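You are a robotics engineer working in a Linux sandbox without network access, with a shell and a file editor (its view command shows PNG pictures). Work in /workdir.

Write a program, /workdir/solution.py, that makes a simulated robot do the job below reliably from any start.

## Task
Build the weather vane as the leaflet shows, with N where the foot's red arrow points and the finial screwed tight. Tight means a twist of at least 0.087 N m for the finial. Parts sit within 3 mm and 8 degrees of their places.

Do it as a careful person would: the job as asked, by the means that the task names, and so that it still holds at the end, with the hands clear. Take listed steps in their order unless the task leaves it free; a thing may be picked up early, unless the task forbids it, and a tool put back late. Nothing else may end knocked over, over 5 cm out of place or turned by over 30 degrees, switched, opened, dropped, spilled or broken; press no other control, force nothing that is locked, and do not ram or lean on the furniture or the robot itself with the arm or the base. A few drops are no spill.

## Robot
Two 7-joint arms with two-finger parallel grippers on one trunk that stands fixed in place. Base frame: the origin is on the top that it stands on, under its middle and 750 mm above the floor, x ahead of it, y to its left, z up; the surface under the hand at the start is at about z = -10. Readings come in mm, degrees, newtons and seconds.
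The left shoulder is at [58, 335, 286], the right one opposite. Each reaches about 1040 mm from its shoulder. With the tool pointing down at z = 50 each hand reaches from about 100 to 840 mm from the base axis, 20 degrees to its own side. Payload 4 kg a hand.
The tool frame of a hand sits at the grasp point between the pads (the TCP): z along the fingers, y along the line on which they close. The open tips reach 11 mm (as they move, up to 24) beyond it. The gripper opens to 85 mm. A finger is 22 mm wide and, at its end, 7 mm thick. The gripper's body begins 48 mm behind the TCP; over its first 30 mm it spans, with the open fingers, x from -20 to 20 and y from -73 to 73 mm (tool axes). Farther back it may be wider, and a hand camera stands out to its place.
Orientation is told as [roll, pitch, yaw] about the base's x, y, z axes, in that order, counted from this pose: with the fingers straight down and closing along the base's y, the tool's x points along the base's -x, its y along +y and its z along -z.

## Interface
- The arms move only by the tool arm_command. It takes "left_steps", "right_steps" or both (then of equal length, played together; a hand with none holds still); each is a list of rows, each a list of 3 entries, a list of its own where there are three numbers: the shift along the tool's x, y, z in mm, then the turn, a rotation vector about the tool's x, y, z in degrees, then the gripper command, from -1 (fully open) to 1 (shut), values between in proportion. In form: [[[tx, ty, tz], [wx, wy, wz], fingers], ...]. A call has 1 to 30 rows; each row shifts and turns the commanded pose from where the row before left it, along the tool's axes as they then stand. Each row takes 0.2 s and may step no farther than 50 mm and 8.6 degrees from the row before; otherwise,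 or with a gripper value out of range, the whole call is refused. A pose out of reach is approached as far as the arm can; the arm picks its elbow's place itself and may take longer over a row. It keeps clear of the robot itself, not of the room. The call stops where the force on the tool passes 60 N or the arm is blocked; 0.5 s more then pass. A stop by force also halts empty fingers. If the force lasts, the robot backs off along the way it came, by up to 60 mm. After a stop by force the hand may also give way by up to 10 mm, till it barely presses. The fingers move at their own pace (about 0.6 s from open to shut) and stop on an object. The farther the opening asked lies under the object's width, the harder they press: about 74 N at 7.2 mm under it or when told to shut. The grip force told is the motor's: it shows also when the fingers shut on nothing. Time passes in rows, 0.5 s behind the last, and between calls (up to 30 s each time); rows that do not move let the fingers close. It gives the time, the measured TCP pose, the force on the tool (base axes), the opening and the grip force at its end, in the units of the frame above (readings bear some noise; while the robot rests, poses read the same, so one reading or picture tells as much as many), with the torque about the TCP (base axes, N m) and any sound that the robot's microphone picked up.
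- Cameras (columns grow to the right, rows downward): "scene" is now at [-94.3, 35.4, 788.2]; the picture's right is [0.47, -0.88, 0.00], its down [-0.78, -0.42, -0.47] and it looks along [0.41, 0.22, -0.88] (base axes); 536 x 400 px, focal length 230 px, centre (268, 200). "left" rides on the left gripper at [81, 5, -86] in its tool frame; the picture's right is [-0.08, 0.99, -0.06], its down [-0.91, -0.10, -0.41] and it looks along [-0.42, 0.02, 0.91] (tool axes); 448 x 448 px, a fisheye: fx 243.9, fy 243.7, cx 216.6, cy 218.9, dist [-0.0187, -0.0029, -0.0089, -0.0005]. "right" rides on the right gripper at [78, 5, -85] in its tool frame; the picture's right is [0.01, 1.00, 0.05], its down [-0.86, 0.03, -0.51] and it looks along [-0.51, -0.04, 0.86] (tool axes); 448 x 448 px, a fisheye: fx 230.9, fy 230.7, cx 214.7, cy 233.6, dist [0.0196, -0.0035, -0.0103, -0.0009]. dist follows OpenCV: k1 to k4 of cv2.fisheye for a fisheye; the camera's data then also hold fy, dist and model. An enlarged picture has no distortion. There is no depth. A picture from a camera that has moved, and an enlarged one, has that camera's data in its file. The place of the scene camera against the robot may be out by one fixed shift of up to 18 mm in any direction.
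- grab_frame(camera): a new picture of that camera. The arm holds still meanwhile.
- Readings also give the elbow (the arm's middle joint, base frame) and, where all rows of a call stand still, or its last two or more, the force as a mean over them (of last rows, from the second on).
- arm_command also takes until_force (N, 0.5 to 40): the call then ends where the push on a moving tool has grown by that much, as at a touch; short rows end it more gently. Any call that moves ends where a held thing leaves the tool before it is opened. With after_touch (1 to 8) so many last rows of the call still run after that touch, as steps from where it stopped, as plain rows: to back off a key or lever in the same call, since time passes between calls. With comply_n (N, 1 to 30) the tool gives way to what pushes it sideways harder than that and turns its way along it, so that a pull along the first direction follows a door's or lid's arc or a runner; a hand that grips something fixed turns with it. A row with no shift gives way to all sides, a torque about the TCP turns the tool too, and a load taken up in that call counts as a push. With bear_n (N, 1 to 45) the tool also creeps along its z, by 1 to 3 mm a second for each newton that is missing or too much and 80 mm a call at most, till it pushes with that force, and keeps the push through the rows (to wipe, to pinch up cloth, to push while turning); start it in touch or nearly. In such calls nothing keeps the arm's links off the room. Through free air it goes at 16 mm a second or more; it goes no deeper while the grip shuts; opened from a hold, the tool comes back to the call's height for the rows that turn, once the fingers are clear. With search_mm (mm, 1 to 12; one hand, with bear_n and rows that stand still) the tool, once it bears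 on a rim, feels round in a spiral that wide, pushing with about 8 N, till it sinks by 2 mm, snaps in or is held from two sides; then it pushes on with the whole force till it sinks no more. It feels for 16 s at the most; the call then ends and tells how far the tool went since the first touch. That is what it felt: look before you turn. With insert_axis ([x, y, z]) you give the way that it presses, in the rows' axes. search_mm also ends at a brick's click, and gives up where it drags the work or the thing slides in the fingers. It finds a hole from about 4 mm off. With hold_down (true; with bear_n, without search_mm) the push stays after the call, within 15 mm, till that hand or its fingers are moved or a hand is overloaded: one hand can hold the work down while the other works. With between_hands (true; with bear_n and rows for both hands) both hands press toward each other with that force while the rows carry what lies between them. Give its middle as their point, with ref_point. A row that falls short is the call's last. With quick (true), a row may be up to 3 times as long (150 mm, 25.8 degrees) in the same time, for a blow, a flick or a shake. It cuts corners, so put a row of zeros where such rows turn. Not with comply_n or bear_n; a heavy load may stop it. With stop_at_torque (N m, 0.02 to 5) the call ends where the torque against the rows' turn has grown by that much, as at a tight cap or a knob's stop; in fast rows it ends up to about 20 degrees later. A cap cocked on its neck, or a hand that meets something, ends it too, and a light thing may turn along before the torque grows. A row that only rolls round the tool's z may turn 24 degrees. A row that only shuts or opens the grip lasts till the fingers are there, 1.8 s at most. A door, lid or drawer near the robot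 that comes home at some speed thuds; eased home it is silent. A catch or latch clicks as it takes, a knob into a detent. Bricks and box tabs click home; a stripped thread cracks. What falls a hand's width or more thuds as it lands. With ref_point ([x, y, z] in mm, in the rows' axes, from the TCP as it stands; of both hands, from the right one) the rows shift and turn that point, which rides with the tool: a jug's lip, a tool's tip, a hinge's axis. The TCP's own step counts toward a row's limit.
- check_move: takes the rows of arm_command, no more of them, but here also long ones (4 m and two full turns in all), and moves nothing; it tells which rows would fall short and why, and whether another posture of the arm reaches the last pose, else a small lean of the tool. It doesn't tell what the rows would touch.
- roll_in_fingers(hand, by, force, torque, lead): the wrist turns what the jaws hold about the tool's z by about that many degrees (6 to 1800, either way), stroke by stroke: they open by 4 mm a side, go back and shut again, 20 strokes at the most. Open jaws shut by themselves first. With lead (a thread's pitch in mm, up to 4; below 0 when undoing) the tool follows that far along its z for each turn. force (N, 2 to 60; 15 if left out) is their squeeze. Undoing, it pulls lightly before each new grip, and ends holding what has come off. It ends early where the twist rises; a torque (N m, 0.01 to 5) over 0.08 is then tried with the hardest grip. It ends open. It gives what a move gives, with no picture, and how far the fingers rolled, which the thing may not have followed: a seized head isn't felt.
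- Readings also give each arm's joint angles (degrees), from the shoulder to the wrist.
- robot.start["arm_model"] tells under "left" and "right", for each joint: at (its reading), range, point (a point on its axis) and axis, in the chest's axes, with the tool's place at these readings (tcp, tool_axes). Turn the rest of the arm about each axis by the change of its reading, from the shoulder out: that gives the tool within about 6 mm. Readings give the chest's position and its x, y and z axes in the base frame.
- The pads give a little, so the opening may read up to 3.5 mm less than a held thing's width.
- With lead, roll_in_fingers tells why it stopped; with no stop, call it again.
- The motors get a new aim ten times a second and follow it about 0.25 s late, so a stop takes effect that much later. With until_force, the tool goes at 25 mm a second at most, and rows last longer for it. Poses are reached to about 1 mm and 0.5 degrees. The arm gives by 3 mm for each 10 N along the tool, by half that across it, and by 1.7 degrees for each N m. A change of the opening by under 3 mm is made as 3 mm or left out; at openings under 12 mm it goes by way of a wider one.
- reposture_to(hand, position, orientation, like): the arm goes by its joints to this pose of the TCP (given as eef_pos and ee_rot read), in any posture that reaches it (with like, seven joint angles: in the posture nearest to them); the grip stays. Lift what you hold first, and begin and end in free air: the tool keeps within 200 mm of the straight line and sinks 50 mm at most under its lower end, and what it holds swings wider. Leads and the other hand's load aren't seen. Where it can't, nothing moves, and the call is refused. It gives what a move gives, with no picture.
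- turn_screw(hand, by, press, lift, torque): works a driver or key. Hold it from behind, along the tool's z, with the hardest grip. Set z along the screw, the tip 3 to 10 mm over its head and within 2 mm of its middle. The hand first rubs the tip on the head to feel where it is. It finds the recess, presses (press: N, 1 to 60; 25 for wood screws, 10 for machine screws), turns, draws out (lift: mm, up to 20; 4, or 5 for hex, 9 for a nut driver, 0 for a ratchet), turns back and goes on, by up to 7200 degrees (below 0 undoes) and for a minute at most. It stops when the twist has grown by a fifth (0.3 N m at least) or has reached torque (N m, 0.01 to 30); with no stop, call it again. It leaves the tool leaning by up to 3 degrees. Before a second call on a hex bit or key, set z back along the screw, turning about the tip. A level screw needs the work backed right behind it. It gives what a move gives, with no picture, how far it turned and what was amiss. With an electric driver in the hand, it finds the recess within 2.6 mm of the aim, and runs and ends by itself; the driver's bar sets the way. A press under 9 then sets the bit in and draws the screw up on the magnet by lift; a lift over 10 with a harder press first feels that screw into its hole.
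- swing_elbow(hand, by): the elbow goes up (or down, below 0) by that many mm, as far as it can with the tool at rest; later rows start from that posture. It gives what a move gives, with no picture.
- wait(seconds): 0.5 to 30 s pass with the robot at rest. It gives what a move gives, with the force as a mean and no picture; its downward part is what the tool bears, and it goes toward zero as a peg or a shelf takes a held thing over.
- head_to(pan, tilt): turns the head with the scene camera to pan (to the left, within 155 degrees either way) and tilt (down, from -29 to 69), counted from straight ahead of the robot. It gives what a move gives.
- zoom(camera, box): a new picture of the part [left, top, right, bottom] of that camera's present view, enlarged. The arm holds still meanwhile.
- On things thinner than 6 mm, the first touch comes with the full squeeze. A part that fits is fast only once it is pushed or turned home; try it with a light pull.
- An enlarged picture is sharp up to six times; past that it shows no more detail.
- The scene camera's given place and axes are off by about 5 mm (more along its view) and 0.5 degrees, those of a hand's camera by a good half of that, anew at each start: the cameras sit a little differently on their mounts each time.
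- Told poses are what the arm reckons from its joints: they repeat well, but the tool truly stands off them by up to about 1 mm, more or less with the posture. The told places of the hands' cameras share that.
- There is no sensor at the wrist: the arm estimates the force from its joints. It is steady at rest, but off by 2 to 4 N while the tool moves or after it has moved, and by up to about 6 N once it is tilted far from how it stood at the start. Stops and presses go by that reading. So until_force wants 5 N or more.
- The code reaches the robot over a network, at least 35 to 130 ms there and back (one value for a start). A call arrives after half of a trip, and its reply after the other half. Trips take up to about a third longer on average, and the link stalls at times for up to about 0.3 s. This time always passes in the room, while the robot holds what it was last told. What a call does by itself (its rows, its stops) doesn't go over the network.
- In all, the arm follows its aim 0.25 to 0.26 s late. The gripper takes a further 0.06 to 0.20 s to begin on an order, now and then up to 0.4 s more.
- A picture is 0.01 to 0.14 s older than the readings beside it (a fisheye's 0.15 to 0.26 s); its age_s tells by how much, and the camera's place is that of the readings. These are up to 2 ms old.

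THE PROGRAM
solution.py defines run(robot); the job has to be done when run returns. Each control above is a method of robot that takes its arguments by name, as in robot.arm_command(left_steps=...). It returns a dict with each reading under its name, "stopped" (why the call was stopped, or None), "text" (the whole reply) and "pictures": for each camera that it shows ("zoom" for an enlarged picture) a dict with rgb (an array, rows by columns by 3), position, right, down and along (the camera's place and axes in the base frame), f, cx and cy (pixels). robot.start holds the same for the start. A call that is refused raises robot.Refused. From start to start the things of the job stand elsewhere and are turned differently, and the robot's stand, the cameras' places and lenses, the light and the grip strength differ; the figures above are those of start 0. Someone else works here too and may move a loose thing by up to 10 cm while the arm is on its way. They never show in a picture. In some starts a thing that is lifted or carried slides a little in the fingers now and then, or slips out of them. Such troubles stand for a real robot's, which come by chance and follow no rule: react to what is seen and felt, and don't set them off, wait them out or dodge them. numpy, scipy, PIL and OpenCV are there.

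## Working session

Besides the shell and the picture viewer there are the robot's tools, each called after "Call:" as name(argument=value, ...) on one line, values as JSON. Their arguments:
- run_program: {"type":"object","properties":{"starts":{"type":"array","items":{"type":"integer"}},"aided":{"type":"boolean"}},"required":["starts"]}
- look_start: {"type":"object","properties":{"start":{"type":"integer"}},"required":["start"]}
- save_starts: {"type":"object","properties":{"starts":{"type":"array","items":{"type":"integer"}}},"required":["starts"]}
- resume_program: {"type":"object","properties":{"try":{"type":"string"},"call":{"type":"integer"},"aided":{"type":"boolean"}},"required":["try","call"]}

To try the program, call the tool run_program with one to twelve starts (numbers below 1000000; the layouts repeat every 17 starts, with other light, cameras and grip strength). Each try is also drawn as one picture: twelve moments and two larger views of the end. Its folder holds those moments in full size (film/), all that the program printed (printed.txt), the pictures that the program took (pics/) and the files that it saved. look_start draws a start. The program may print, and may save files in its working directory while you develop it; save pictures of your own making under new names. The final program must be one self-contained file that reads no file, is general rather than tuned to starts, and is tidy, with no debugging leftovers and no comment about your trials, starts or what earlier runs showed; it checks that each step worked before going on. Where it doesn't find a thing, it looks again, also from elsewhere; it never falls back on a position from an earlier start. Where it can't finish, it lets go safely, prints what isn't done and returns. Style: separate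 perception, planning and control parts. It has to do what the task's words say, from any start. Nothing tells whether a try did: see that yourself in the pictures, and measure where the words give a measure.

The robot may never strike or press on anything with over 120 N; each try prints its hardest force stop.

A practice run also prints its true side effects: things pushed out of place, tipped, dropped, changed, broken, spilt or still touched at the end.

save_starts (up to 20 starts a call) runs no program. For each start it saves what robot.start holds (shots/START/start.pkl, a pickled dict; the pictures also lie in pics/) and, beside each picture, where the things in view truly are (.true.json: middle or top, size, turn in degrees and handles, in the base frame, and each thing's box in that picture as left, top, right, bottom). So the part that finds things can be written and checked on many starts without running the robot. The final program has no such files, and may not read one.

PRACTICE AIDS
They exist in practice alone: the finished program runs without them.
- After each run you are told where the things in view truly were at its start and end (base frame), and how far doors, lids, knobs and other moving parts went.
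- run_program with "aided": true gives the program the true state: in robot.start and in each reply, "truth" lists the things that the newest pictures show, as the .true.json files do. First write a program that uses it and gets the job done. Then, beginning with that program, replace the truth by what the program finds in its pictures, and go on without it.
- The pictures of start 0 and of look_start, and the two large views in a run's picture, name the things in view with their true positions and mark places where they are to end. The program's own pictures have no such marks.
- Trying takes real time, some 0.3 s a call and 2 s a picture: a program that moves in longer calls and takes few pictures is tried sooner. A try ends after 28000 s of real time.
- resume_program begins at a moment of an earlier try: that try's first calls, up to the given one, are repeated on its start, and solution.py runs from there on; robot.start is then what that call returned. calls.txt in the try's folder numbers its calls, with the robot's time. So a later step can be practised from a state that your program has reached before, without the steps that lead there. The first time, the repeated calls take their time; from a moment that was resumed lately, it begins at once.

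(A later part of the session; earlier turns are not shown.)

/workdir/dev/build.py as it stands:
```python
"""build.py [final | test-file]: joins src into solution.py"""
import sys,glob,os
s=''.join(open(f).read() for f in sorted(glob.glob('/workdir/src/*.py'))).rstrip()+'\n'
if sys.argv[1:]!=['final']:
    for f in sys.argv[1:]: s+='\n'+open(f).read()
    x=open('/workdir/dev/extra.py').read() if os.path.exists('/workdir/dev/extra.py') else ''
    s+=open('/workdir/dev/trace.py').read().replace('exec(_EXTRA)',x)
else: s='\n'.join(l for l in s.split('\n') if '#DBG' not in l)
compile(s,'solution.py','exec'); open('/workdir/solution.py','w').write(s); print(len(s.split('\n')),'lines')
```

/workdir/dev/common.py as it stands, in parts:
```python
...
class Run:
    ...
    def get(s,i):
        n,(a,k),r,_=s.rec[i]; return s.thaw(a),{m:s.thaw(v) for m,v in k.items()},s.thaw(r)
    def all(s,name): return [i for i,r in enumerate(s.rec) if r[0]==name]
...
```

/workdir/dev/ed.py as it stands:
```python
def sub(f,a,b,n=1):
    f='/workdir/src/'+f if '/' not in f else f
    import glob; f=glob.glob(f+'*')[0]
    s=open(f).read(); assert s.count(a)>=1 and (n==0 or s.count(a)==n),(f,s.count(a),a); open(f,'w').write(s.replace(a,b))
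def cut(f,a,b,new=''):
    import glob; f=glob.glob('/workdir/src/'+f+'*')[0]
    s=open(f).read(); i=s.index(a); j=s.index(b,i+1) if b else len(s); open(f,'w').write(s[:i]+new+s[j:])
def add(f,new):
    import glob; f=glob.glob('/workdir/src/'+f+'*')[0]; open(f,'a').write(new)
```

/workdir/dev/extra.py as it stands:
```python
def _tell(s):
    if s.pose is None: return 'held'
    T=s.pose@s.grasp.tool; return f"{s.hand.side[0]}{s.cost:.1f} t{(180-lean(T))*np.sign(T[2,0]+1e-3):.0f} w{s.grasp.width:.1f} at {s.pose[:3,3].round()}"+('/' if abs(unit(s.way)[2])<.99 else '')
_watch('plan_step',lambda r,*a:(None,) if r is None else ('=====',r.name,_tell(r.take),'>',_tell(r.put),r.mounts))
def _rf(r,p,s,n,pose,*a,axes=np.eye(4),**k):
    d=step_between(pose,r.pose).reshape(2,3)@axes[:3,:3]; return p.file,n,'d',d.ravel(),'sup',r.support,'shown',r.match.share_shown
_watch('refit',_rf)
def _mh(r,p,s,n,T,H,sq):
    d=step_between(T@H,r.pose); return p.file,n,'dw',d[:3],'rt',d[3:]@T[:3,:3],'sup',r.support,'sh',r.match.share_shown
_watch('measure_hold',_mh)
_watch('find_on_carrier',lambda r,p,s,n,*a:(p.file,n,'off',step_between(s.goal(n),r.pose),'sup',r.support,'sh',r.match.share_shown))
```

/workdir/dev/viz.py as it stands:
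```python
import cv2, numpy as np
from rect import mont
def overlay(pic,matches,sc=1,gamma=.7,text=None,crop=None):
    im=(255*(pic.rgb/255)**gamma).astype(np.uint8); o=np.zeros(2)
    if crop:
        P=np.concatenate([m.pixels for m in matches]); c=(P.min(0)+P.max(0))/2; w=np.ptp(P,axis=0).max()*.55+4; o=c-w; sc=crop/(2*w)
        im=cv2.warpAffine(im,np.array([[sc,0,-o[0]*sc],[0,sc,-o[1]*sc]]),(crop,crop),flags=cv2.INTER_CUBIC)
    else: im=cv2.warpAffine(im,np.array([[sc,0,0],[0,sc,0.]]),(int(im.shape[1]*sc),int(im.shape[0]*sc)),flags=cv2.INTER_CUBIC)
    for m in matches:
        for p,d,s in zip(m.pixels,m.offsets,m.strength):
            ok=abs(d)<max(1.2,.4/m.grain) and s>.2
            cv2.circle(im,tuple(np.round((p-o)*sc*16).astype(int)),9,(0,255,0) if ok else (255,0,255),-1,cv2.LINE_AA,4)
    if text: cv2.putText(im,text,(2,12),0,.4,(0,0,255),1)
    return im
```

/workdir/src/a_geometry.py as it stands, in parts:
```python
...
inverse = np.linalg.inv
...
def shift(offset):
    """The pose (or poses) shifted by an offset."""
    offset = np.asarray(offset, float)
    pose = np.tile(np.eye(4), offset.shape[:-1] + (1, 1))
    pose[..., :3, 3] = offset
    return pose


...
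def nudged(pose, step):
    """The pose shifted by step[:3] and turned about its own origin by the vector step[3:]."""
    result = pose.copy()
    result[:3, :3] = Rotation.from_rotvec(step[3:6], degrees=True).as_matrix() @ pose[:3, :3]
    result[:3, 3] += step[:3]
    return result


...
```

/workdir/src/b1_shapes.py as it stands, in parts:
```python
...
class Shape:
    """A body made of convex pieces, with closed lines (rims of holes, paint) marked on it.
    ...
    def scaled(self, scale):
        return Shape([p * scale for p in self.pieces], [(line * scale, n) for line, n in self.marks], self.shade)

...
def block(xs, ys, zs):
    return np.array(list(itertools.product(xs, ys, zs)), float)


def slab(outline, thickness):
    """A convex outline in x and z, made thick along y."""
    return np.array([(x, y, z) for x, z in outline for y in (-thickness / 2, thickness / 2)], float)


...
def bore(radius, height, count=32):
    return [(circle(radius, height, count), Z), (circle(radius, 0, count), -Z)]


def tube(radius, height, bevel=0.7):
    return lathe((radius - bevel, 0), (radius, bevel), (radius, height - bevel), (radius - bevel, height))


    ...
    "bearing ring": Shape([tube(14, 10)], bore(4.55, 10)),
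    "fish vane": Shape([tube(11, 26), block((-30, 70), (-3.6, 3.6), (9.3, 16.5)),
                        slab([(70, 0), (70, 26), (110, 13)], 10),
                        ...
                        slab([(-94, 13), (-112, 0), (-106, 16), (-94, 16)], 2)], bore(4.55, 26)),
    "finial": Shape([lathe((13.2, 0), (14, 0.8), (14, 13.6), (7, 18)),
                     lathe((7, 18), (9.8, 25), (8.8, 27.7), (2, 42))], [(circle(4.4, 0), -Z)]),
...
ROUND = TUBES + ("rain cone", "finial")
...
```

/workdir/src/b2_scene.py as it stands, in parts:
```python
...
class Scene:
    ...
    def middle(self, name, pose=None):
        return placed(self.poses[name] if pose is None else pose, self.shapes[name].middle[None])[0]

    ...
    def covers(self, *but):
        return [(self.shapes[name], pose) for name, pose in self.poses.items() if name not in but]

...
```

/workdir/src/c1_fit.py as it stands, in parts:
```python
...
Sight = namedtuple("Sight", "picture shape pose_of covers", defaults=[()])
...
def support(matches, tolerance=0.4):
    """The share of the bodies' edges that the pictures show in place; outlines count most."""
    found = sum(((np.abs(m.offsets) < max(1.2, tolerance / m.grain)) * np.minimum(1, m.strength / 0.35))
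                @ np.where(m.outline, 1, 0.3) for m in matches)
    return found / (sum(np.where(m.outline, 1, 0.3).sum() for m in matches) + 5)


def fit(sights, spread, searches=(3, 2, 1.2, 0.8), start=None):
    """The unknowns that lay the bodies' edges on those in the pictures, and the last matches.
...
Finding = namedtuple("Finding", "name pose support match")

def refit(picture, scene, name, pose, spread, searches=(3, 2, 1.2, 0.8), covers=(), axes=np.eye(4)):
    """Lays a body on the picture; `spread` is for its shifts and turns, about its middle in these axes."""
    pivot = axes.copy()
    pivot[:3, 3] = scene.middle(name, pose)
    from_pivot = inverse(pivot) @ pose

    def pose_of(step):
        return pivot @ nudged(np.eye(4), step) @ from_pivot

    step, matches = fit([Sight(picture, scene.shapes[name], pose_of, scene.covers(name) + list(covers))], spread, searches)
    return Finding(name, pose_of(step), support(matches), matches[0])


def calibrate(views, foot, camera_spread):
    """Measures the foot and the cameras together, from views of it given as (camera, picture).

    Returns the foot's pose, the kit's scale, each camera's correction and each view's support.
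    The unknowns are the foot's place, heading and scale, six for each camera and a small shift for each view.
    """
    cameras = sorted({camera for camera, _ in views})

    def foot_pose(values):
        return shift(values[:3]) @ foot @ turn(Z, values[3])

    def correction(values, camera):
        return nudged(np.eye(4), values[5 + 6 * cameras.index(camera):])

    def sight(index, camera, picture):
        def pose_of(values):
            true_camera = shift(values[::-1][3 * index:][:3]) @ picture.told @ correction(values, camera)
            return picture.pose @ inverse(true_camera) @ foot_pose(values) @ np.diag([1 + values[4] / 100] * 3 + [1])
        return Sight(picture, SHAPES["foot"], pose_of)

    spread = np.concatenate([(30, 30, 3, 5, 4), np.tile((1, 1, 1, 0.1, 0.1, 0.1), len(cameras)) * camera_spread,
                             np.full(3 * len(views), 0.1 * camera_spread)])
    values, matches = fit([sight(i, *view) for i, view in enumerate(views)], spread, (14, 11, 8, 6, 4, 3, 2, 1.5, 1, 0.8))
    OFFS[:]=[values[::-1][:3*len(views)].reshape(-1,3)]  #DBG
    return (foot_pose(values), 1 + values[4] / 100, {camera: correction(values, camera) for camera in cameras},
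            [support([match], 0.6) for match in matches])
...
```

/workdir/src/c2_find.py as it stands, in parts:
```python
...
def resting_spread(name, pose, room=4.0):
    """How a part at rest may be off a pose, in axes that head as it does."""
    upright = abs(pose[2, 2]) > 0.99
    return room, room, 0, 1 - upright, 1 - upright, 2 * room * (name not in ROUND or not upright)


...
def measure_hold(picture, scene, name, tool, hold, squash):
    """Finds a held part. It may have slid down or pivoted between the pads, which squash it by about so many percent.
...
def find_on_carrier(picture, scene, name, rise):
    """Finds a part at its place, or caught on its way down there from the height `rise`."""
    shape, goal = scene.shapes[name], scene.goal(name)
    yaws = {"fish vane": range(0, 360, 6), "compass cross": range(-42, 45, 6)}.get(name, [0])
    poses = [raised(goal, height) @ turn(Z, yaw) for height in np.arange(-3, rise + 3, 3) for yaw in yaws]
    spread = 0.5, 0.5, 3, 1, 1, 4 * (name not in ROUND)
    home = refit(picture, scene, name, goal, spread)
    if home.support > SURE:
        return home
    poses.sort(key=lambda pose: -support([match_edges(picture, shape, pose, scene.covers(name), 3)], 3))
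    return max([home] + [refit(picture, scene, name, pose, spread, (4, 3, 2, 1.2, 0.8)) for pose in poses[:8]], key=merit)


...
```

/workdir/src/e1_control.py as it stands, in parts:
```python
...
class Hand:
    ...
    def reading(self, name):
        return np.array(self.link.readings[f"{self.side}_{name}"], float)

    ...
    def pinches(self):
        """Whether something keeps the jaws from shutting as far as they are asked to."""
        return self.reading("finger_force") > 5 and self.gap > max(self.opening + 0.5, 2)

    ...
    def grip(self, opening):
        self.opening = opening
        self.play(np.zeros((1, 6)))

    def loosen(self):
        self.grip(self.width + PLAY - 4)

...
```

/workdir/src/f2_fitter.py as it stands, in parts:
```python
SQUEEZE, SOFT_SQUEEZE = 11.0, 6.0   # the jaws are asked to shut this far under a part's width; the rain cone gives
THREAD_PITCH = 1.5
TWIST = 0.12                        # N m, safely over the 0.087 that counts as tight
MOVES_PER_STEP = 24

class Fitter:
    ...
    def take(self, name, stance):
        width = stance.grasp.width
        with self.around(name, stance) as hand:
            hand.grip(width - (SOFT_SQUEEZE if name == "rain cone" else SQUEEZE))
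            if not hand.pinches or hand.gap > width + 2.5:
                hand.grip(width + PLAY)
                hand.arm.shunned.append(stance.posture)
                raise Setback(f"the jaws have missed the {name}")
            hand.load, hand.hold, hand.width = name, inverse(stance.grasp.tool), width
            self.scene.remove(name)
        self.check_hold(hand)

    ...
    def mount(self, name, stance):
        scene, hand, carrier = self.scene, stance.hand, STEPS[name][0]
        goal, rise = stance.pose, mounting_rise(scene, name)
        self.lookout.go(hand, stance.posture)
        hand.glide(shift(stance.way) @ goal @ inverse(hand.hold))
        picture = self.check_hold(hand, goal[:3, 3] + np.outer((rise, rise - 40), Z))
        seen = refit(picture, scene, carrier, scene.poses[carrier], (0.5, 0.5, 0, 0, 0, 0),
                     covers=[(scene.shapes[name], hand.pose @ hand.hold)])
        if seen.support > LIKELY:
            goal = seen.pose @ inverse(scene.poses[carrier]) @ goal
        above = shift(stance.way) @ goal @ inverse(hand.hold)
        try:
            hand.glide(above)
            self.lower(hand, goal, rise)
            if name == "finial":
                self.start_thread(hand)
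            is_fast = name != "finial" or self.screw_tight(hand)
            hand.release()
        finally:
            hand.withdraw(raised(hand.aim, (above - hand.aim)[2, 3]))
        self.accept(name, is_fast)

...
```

View /tmp/m.png

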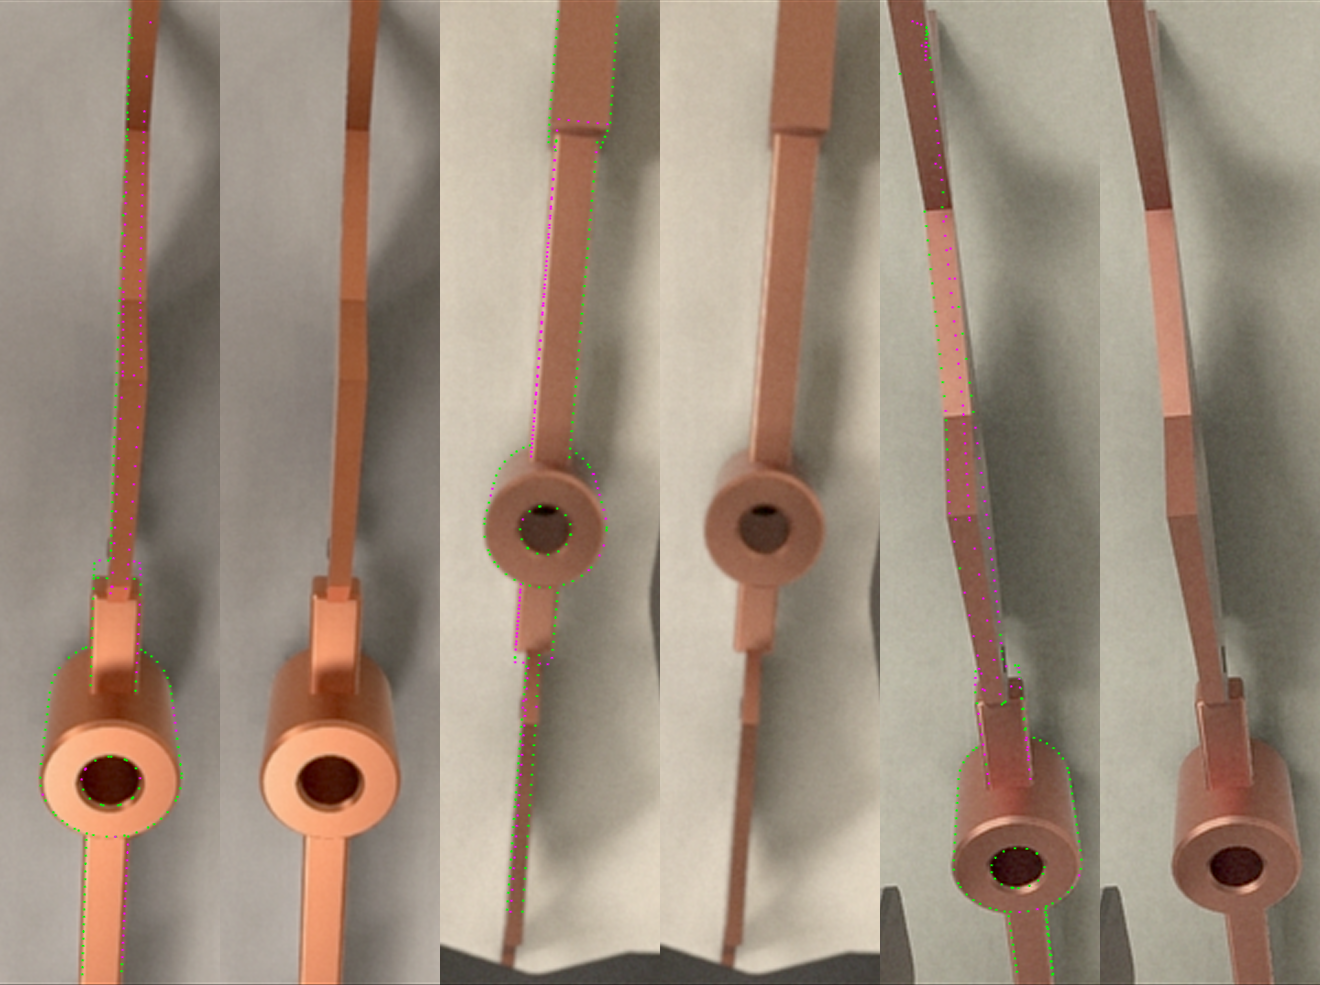

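```bash
cd /workdir && cat > /tmp/e.py <<'E'
exec(open('/workdir/dev/ed.py').read())
cut('c1','def refit(','def calibrate','''def refit(picture, scene, name, pose, spread, searches=(3, 2, 1.2, 0.8), covers=()):
    """Lays a body on the picture. `spread` is for its shifts, its turns about its middle and its seeming size in percent."""
    pivot = shift(scene.middle(name, pose))
    from_pivot = inverse(pivot) @ pose

    def pose_of(values):
        return pivot @ nudged(np.eye(4), values) @ np.diag([1 + 0.02 * np.tanh(values[6] / 2)] * 3 + [1]) @ from_pivot

    values, matches = fit([Sight(picture, scene.shapes[name], pose_of, scene.covers(name) + list(covers))], spread, searches)
    return Finding(name, pose_of(np.append(values[:6], 0)), support(matches), matches[0])


''')
sub('c2','''    """How a part at rest may be off a pose, in axes that head as it does."""''','''    """How far a part at rest may be off a pose."""''')
sub('c2','2 * room * (name not in ROUND or not upright)\n','2 * room * (name not in ROUND or not upright), 1\n')
sub('c2','4 * (name not in ROUND)\n','4 * (name not in ROUND), 1\n')
sub('f2','(0.5, 0.5, 0, 0, 0, 0)','(0.5, 0.5, 0, 0, 0, 0, 0)')
sub('f2','''SQUEEZE, SOFT_SQUEEZE = 11.0, 6.0   # the jaws are asked to shut this far under a part's width; the rain cone gives
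THREAD_PITCH = 1.5
TWIST = 0.12                        # N m, safely over the 0.087 that counts as tight
''','''SQUEEZE = 11.0                # the jaws are asked to shut this far under a part's width
SOFT_SQUEEZES = (6, 9, 12)    # and on the rubber rain cone only as far as needed
THREAD_PITCH = 1.5
TWIST = 0.12                  # N m, safely over the 0.087 that counts as tight
''')
sub('f2','''            hand.grip(width - (SOFT_SQUEEZE if name == "rain cone" else SQUEEZE))
''','''            hand.clasp(width, SOFT_SQUEEZES if name == "rain cone" else [SQUEEZE])
''')
sub('e1','''    def loosen(self):''','''    def clasp(self, width, squeezes):
        """Shuts the jaws under this width by one squeeze after the other, till they hold firmly."""
        for squeeze in squeezes:
            self.grip(width - squeeze)
            if self.pinches and self.reading("finger_force") > 12:
                break

    def loosen(self):''')
sub('e1','self.reading("finger_force") > 5 and','self.reading("finger_force") > 3 and')
E
python3 /tmp/e.py; grep -n "axes=" src/*.py; grep -n "def nudged" -A6 src/a_*.py
cat > /tmp/a.py <<'E'
exec(open('/workdir/dev/common.py').read())
S=[]
for d in sorted(glob.glob('/workdir/runs/02[26]*')):
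    r=Run(d)
    for f in('refit','identify','find_on_carrier'):
      for i in r.all(f):
        x=r.rec[i][2]
        if x and x['NT'][1][0]=='fish vane' and x['NT'][1][2]>.55:
            a,k,res=r.get(i); S.append((a[0],a[1],res.pose))
print(len(S))
def fish(p):
    t,w,z0,z1,x0,ht,hx,tx=p[:8]; P=np.reshape(p[8:],(-1,2)); P=[tuple(q) for q in P]
    return Shape([tube(11, 26), block((x0, hx), (-w, w), (z0, z1)),
                        slab([(hx, 0), (hx, 26), (tx, 13)], ht),
                        slab(P[:8], t),
                        slab([P[6], P[8], P[5]], t),
                        slab([P[7], P[9], P[10], P[0]], t),
                        slab([P[0], P[11], P[10], P[7]], t)], bore(4.55, 26))
p=np.array([4,4,9,17,-30,10,70,110]+list(np.ravel([(-94, 13), (-72, 3), (-50, 0), (-34, 3), (-26, 14), (-34, 29), (-74, 30), (-94, 19),(-66, 46),(-112, 36), (-106, 16),(-112, 0)])),float)
def score(p):
    sh=fish(p); out=[]; cache={}
    for pic,sc,pose in S:
        if sc.scale not in cache: cache[sc.scale]=sh.scaled(sc.scale)
        sc.shapes['fish vane']=cache[sc.scale]
        out.append(refit(pic,sc,'fish vane',pose,(2,2,.3,.3,.3,2,1),(1.5,.8)).support)
    return np.array(out)
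t=time.time(); b=score(p); print(b,time.time()-t)
for st in (1,):
  for j in range(len(p)):
    for s in(1,-1):
        while True:
            q=p.copy(); q[j]+=s*(.25 if j in(0,1,2,3,5) else 1)*st; n=score(q)
            if n.mean()>b.mean()+.0005: p,b=q,n
            else: break
print(p.tolist(),b,b.mean())
E
timeout 570 python3 /tmp/a.py
```

```text
55:def nudged(pose, step):
56-    """The pose shifted by step[:3] and turned about its own origin by the vector step[3:]."""
57-    result = pose.copy()
58-    result[:3, :3] = Rotation.from_rotvec(step[3:6], degrees=True).as_matrix() @ pose[:3, :3]
59-    result[:3, 3] += step[:3]
60-    return result
61-
52
[0.72 0.72 0.75 0.86 0.71 0.66 0.88 0.79 0.7  0.71 0.93 0.88 0.93 0.86 0.7  0.64 0.62 0.64 0.81 0.8  0.87 0.8  0.71 0.85 0.8  0.77 0.8  0.77 0.71 0.73 0.75 0.94 0.79
 0.82 0.85 0.82 0.73 0.72 0.73 0.72 0.86 0.81 0.76 0.67 0.8  0.82 0.83 0.83 0.84 0.81 0.73 0.54] 0.5827353000640869
[3.0, 3.5, 9.0, 16.75, -30.0, 10.0, 70.0, 110.0, -94.0, 14.0, -72.0, 3.0, -51.0, -1.0, -33.0, 3.0, -26.0, 14.0, -34.0, 29.0, -75.0, 30.0, -94.0, 20.0, -66.0, 46.0, -112.0, 36.0, -106.0, 16.0, -112.0, 0.0] [0.84 0.75 0.92 0.93 0.89 0.84 0.94 0.9  0.86 0.91 0.94 0.89 0.95 0.95 0.94 0.84 0.92 0.9  0.87 0.92 0.94 0.94 0.83 0.81 0.9  0.84 0.83 0.9  0.78 0.81 0.88 0.92 0.9
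 0.89 0.92 0.92 0.89 0.87 0.9  0.91 0.86 0.93 0.88 0.87 0.92 0.85 0.95 0.86 0.95 0.89 0.93 0.55] 0.8841147485299822
```

```bash
cd /workdir && cat > /tmp/e.py <<'E'
exec(open('/workdir/dev/ed.py').read())
cut('b1','    "fish vane": Shape(','    "finial": Shape','''    "fish vane": Shape([tube(11, 26), block((-30, 70), (-3.5, 3.5), (9.3, 16.7)),
                        slab([(70, 0), (70, 26), (110, 13)], 10),
                        slab([(-94, 14), (-72, 3), (-51, 0), (-33, 3), (-26, 14), (-34, 29), (-75, 30), (-94, 20)], 3),
                        slab([(-75, 30), (-66, 46), (-34, 29)], 3),
                        slab([(-94, 20), (-112, 36), (-106, 16), (-94, 14)], 3),
                        slab([(-94, 14), (-112, 0), (-106, 16), (-94, 20)], 3)], bore(4.55, 26)),
''')
E
python3 /tmp/e.py
cat > /tmp/a.py <<'E'
exec(open('/workdir/dev/common.py').read())
import collections
out=collections.defaultdict(list)
for d in sorted(glob.glob('/workdir/runs/02[26]*')):
    r=Run(d)
    for i in r.all('refit'):
        if 'covers' in r.rec[i][1][1]:
            x=r.rec[i][2]['NT'][1]; out['carrier',x[0]].append(x[2]); continue
        a,k,res=r.get(i); pic,sc,name,pose=a[:4]
        out['confirm',name].append(refit(pic,sc,name,pose,resting_spread(name,pose),a[5]).support)
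    for i in r.all('find_on_carrier'):
        a,k,res=r.get(i); out['carr',res.name].append(find_on_carrier(*a).support)
    for i in r.all('measure_hold'):
        x=r.rec[i][2]['NT'][1]
        out['hold',x[0]].append(x[2] if x[0]!='fish vane' else measure_hold(*r.get(i)[0]).support)
for k in sorted(out): print(k,len(out[k]),np.sort(out[k])[:6],round(np.median(out[k]),2))
E
python3 /tmp/a.py
```

```text
('carr', 'E') 7 [0.95 0.95 0.95 0.97 0.98 0.98] 0.97
('carr', 'N') 7 [0.9  0.95 0.95 0.96 0.96 0.97] 0.96
('carr', 'S') 9 [0.67 0.8  0.8  0.83 0.92 0.92] 0.92
('carr', 'W') 10 [0.44 0.56 0.84 0.84 0.91 0.92] 0.91
('carr', 'bearing ring') 7 [0.85 0.92 0.93 0.93 0.93 0.93] 0.93
('carr', 'compass cross') 7 [0.82 0.89 0.9  0.93 0.94 0.94] 0.93
('carr', 'copper ball') 8 [0.64 0.72 0.83 0.87 0.88 0.88] 0.87
('carr', 'finial') 18 [0.97 0.97 0.97 0.97 0.97 0.97] 0.97
('carr', 'fish vane') 9 [0.81 0.88 0.89 0.91 0.92 0.92] 0.92
('carr', 'long sleeve') 7 [0.82 0.84 0.88 0.9  0.91 0.91] 0.9
('carr', 'rain cone') 7 [0.78 0.79 0.79 0.84 0.84 0.86] 0.84
('carr', 'short sleeve') 9 [0.54 0.64 0.72 0.79 0.8  0.86] 0.8
('carrier', 'compass cross') 28 [0.   0.2  0.24 0.33 0.39 0.4 ] 0.67
('carrier', 'foot') 57 [0.   0.33 0.35 0.42 0.56 0.57] 0.84
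('confirm', 'E') 16 [0.91 0.92 0.92 0.92 0.94 0.94] 0.94
('confirm', 'N') 14 [0.89 0.92 0.93 0.93 0.94 0.95] 0.95
('confirm', 'S') 20 [0.9  0.9  0.91 0.91 0.91 0.92] 0.94
('confirm', 'W') 16 [0.95 0.95 0.96 0.96 0.97 0.97] 0.97
('confirm', 'bearing ring') 14 [0.91 0.91 0.91 0.92 0.92 0.92] 0.92
('confirm', 'compass cross') 14 [0.88 0.89 0.9  0.9  0.91 0.92] 0.92
('confirm', 'copper ball') 16 [0.12 0.94 0.95 0.95 0.95 0.96] 0.96
('confirm', 'finial') 71 [0.56 0.81 0.86 0.89 0.91 0.92] 0.95
('confirm', 'fish vane') 21 [0.73 0.76 0.77 0.8  0.83 0.83] 0.87
('confirm', 'long sleeve') 14 [0.83 0.87 0.9  0.9  0.92 0.93] 0.93
('confirm', 'rain cone') 64 [0.93 0.93 0.94 0.94 0.95 0.95] 0.96
('confirm', 'short sleeve') 14 [0.88 0.88 0.89 0.9  0.91 0.92] 0.92
('hold', 'E') 16 [0.82 0.82 0.84 0.86 0.88 0.94] 0.95
('hold', 'N') 15 [0.82 0.87 0.88 0.9  0.91 0.91] 0.92
('hold', 'S') 15 [0.7  0.84 0.87 0.87 0.88 0.89] 0.92
('hold', 'W') 16 [0.78 0.78 0.84 0.84 0.89 0.89] 0.91
('hold', 'bearing ring') 14 [0.87 0.87 0.89 0.89 0.92 0.92] 0.94
('hold', 'compass cross') 15 [0.91 0.93 0.94 0.94 0.94 0.95] 0.95
('hold', 'copper ball') 14 [0.95 0.95 0.95 0.95 0.96 0.96] 0.96
('hold', 'finial') 41 [0.75 0.81 0.87 0.89 0.89 0.9 ] 0.94
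('hold', 'fish vane') 17 [0.41 0.62 0.71 0.77 0.79 0.79] 0.84
('hold', 'long sleeve') 15 [0.89 0.89 0.9  0.92 0.92 0.92] 0.92
('hold', 'rain cone') 15 [0.94 0.94 0.96 0.96 0.96 0.97] 0.97
('hold', 'short sleeve') 14 [0.88 0.91 0.91 0.92 0.94 0.94] 0.94
```

```bash
cd /workdir && sed -i 's/,axes=np.eye(4),\*\*k):/,**k):/; s/\.reshape(2,3)@axes\[:3,:3\]//' dev/extra.py && python3 dev/build.py && W=170 dev/lg 026_start2 'plan_step.*fish' | grep -vE "identify|no way th" | head -60
```

```text
1950 lines
[428] plan_step#168 ===== fish vane l2.6 t36 w21.4 at [ 54. -121. -8.] > l1.6 t36 w21.4 at [233. 290. 144.] True
[429]  l 1 [185.7 166.2 203.1] F [1.0 1.2 0.1] gap 36.70 0.10  
[434]  l 1 [63.1 -125.0 100.1] F [-1.0 0.1 0.8] gap 36.70 0.10  
[435] refit#169 p111 fish vane d [-0.9 -0.2 0. 0. 0. 0.3] sup 0.82 sh 0.94
[436]  l 11 u10 [62.4 -123.9 48.1] F [-1.9 -0.4 1.6] gap 36.70 0.00  
[437] refit#170 p112 fish vane d [-0. -0.3 0. 0. 0. 0.2] sup 0.84 sh 0.73
[438]  l 6 u10 [62.0 -123.7 19.2] F [-1.2 -0.6 1.0] gap 36.70 0.10  
[439]  l 1 [62.2 -124.1 19.2] F [-1.1 -1.1 0.6] gap 21.60 33.90  
[440]  l 16 u20 [62.3 -124.4 98.6] F [-1.6 0.1 -4.7] gap 21.60 33.90  
[441] measure_hold#171 p113 fish vane dw [ 0.6 0.1 -0. ] rt [ 0.1 0. -0.1] sup 0.82 sh 0.58
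[441] plan_step#172 ===== fish vane held > l3.3 t36 w21.4 at [233. 290. 144.] True
[448]  l 1 [232.8 281.1 233.9] F [-0.6 -1.2 -3.7] gap 21.60 33.60  
[449] measure_hold#173 p114 fish vane dw [ 0. -0.4 0.1] rt [-0.1 -2.1 0.2] sup 0.85 sh 0.60
[449] refit#174 p114 foot d [ 0.2 -0.2 -0. 0. 0. 0. ] sup 0.67 sh 0.31
[450]  l 1 [232.7 280.3 233.2] F [-1.3 0.3 -2.5] gap 21.60 33.80  
[451]  l 18 u10 [232.8 281.0 212.4] F [-0.2 -0.3 -2.5] gap 21.60 34.40 TOUCH 
[451] left 41.12 rise 37.24 xy [0.1 0.8]
[452]  l 8 {'bear_n': 15 'search_mm': 4} [231.7 277.3 173.1] F [1.3 -1.4 3.5] gap 20.90 32.80  
[453] measure_hold#175 p115 fish vane dw [-0.2 0.5 0. ] rt [ 0. -0. -0.] sup 0.24 sh 0.57
[453] left 1.90
[454]  l 3 u10 [231.8 277.5 173.2] F [-0.6 -0.8 -3.0] gap 20.90 33.70 TOUCH 
[454] left 2.00 rise 37.24 xy [-0.7 -2.5]
[455]  l 1 [230.9 278.7 173.4] F [-0.8 -0.5 0.1] gap 33.50 0.10  
[456]  l 13 u20 [230.7 279.0 233.2] F [-1.7 -0.5 -1.8] gap 33.50 0.10  
[459] find_on_carrier#176 p116 fish vane off [ -0.4 0.4 -0.1 0.6 0.5 -13.2] sup 0.80 sh 0.94
[459] plan_step#177 ===== fish vane r0.4 t1 w21.4 at [233. 291. 144.] > r0.6 t0 w21.4 at [233. 290. 144.] True
[460]  r 1 [249.6 -328.8 827.3] F [-1.9 -0.4 0.1] gap 37.40 0.00  
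[468]  r 1 [232.9 290.0 254.6] F [-0.7 -1.1 0.1] gap 37.40 0.10  
[469] refit#178 p117 fish vane d [-0.6 -0.1 0. 0. 0. -0.7] sup 0.62 sh 0.84
[469] SETBACK the fish vane is not where it was
[470]  r 1 u20 [232.9 290.0 254.6] F [-0.7 -1.1 0.2] gap 37.40 0.20  
[474] find_on_carrier#179 p118 fish vane off [ 0.1 -0. 1.6 0.1 -0.2 -13.5] sup 0.91 sh 0.99
[474] plan_step#180 ===== fish vane r0.3 t0 w21.4 at [233. 290. 145.] > r0.5 t0 w21.4 at [233. 290. 144.] True
[475]  r 1 [338.8 210.9 238.3] F [-3.1 0.2 1.1] gap 37.40 0.00  
[478]  r 1 [233.1 290.2 257.0] F [-2.1 -1.1 0.4] gap 37.40 0.00  
[479] refit#181 p119 fish vane d [-0.7 0.8 0. -0. -0. -0.4] sup 0.67 sh 0.92
[480]  r 11 u10 [232.2 290.6 204.6] F [-0.2 -1.3 1.4] gap 37.40 0.00  
[481] refit#182 p120 fish vane d [ 0. 0.8 0. 0. 0. -0. ] sup 0.67 sh 0.65
[482]  r 6 u10 [231.9 290.6 176.7] F [-0.6 0.3 -0.6] gap 37.40 0.00  
[483]  r 1 [232.2 290.6 176.8] F [-0.5 0.1 -0.3] gap 21.60 33.30  
[484]  r 16 u20 [232.5 291.2 256.6] F [-1.4 -0.1 -2.6] gap 21.60 33.90  
[485] measure_hold#183 p121 fish vane dw [-0.1 0.5 -0. ] rt [-0. 0. -0.1] sup 0.56 sh 0.54
[485] plan_step#184 ===== fish vane held > r0.4 t0 w21.4 at [233. 290. 144.] True
[487]  r 1 [233.9 289.8 237.0] F [-2.1 -0.9 -3.0] gap 21.60 33.30  
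[488] measure_hold#185 p122 fish vane dw [-0.2 0.3 -0. ] rt [-0. 0. -0.] sup 0.61 sh 0.57
[488] refit#186 p122 foot d [-0.1 0. -0. 0. 0. 0. ] sup 0.82 sh 0.56
[489]  r 1 [233.8 289.8 237.1] F [-2.1 -1.0 -2.9] gap 21.60 33.50  
[490]  r 18 u10 [233.1 289.9 176.6] F [-1.9 1.1 -2.2] gap 21.60 34.00 TOUCH 
[490] left 1.79 rise 37.24 xy [-0.3 0.6]
[491]  r 1 [233.0 288.9 176.9] F [-1.1 0.1 -0.5] gap 33.10 0.00  
[492]  r 13 u20 [233.7 289.1 237.2] F [-0.9 -0.9 0.1] gap 33.10 0.00  
[496] find_on_carrier#187 p123 fish vane off [ 0.1 -0.1 1.2 0.1 -0.1 -0.4] sup 0.88 sh 0.98
[496] plan_step#188 ===== finial r0.7 t-1 w27.2 at [275. -34. 9.] > r0.3 t-1 w27.2 at [304. -7. 9.] False
[497]  r 1 [339.4 211.4 238.0] F [-3.2 -0.2 0.4] gap 43.20 0.10  
[500]  r 1 [272.5 -25.8 105.3] F [-1.5 0.0 0.9] gap 43.20 0.00  
[501] refit#189 p124 finial d [-0.4 0.6 0.1 -0.2 -0. 0.2] sup 0.96 sh 1.00
[502]  r 11 u10 [271.8 -25.3 53.6] F [-1.7 1.5 1.3] gap 43.20 0.10  
[503] refit#190 p125 finial d [-0.1 -0.3 0. -0.1 -0. -0.1] sup 0.96 sh 1.00
[504]  r 6 u10 [272.1 -25.0 25.4] F [-0.7 0.0 0.3] gap 43.20 0.10  
[505]  r 1 [272.1 -25.0 25.6] F [-0.6 0.0 0.7] gap 27.40 33.50  
```

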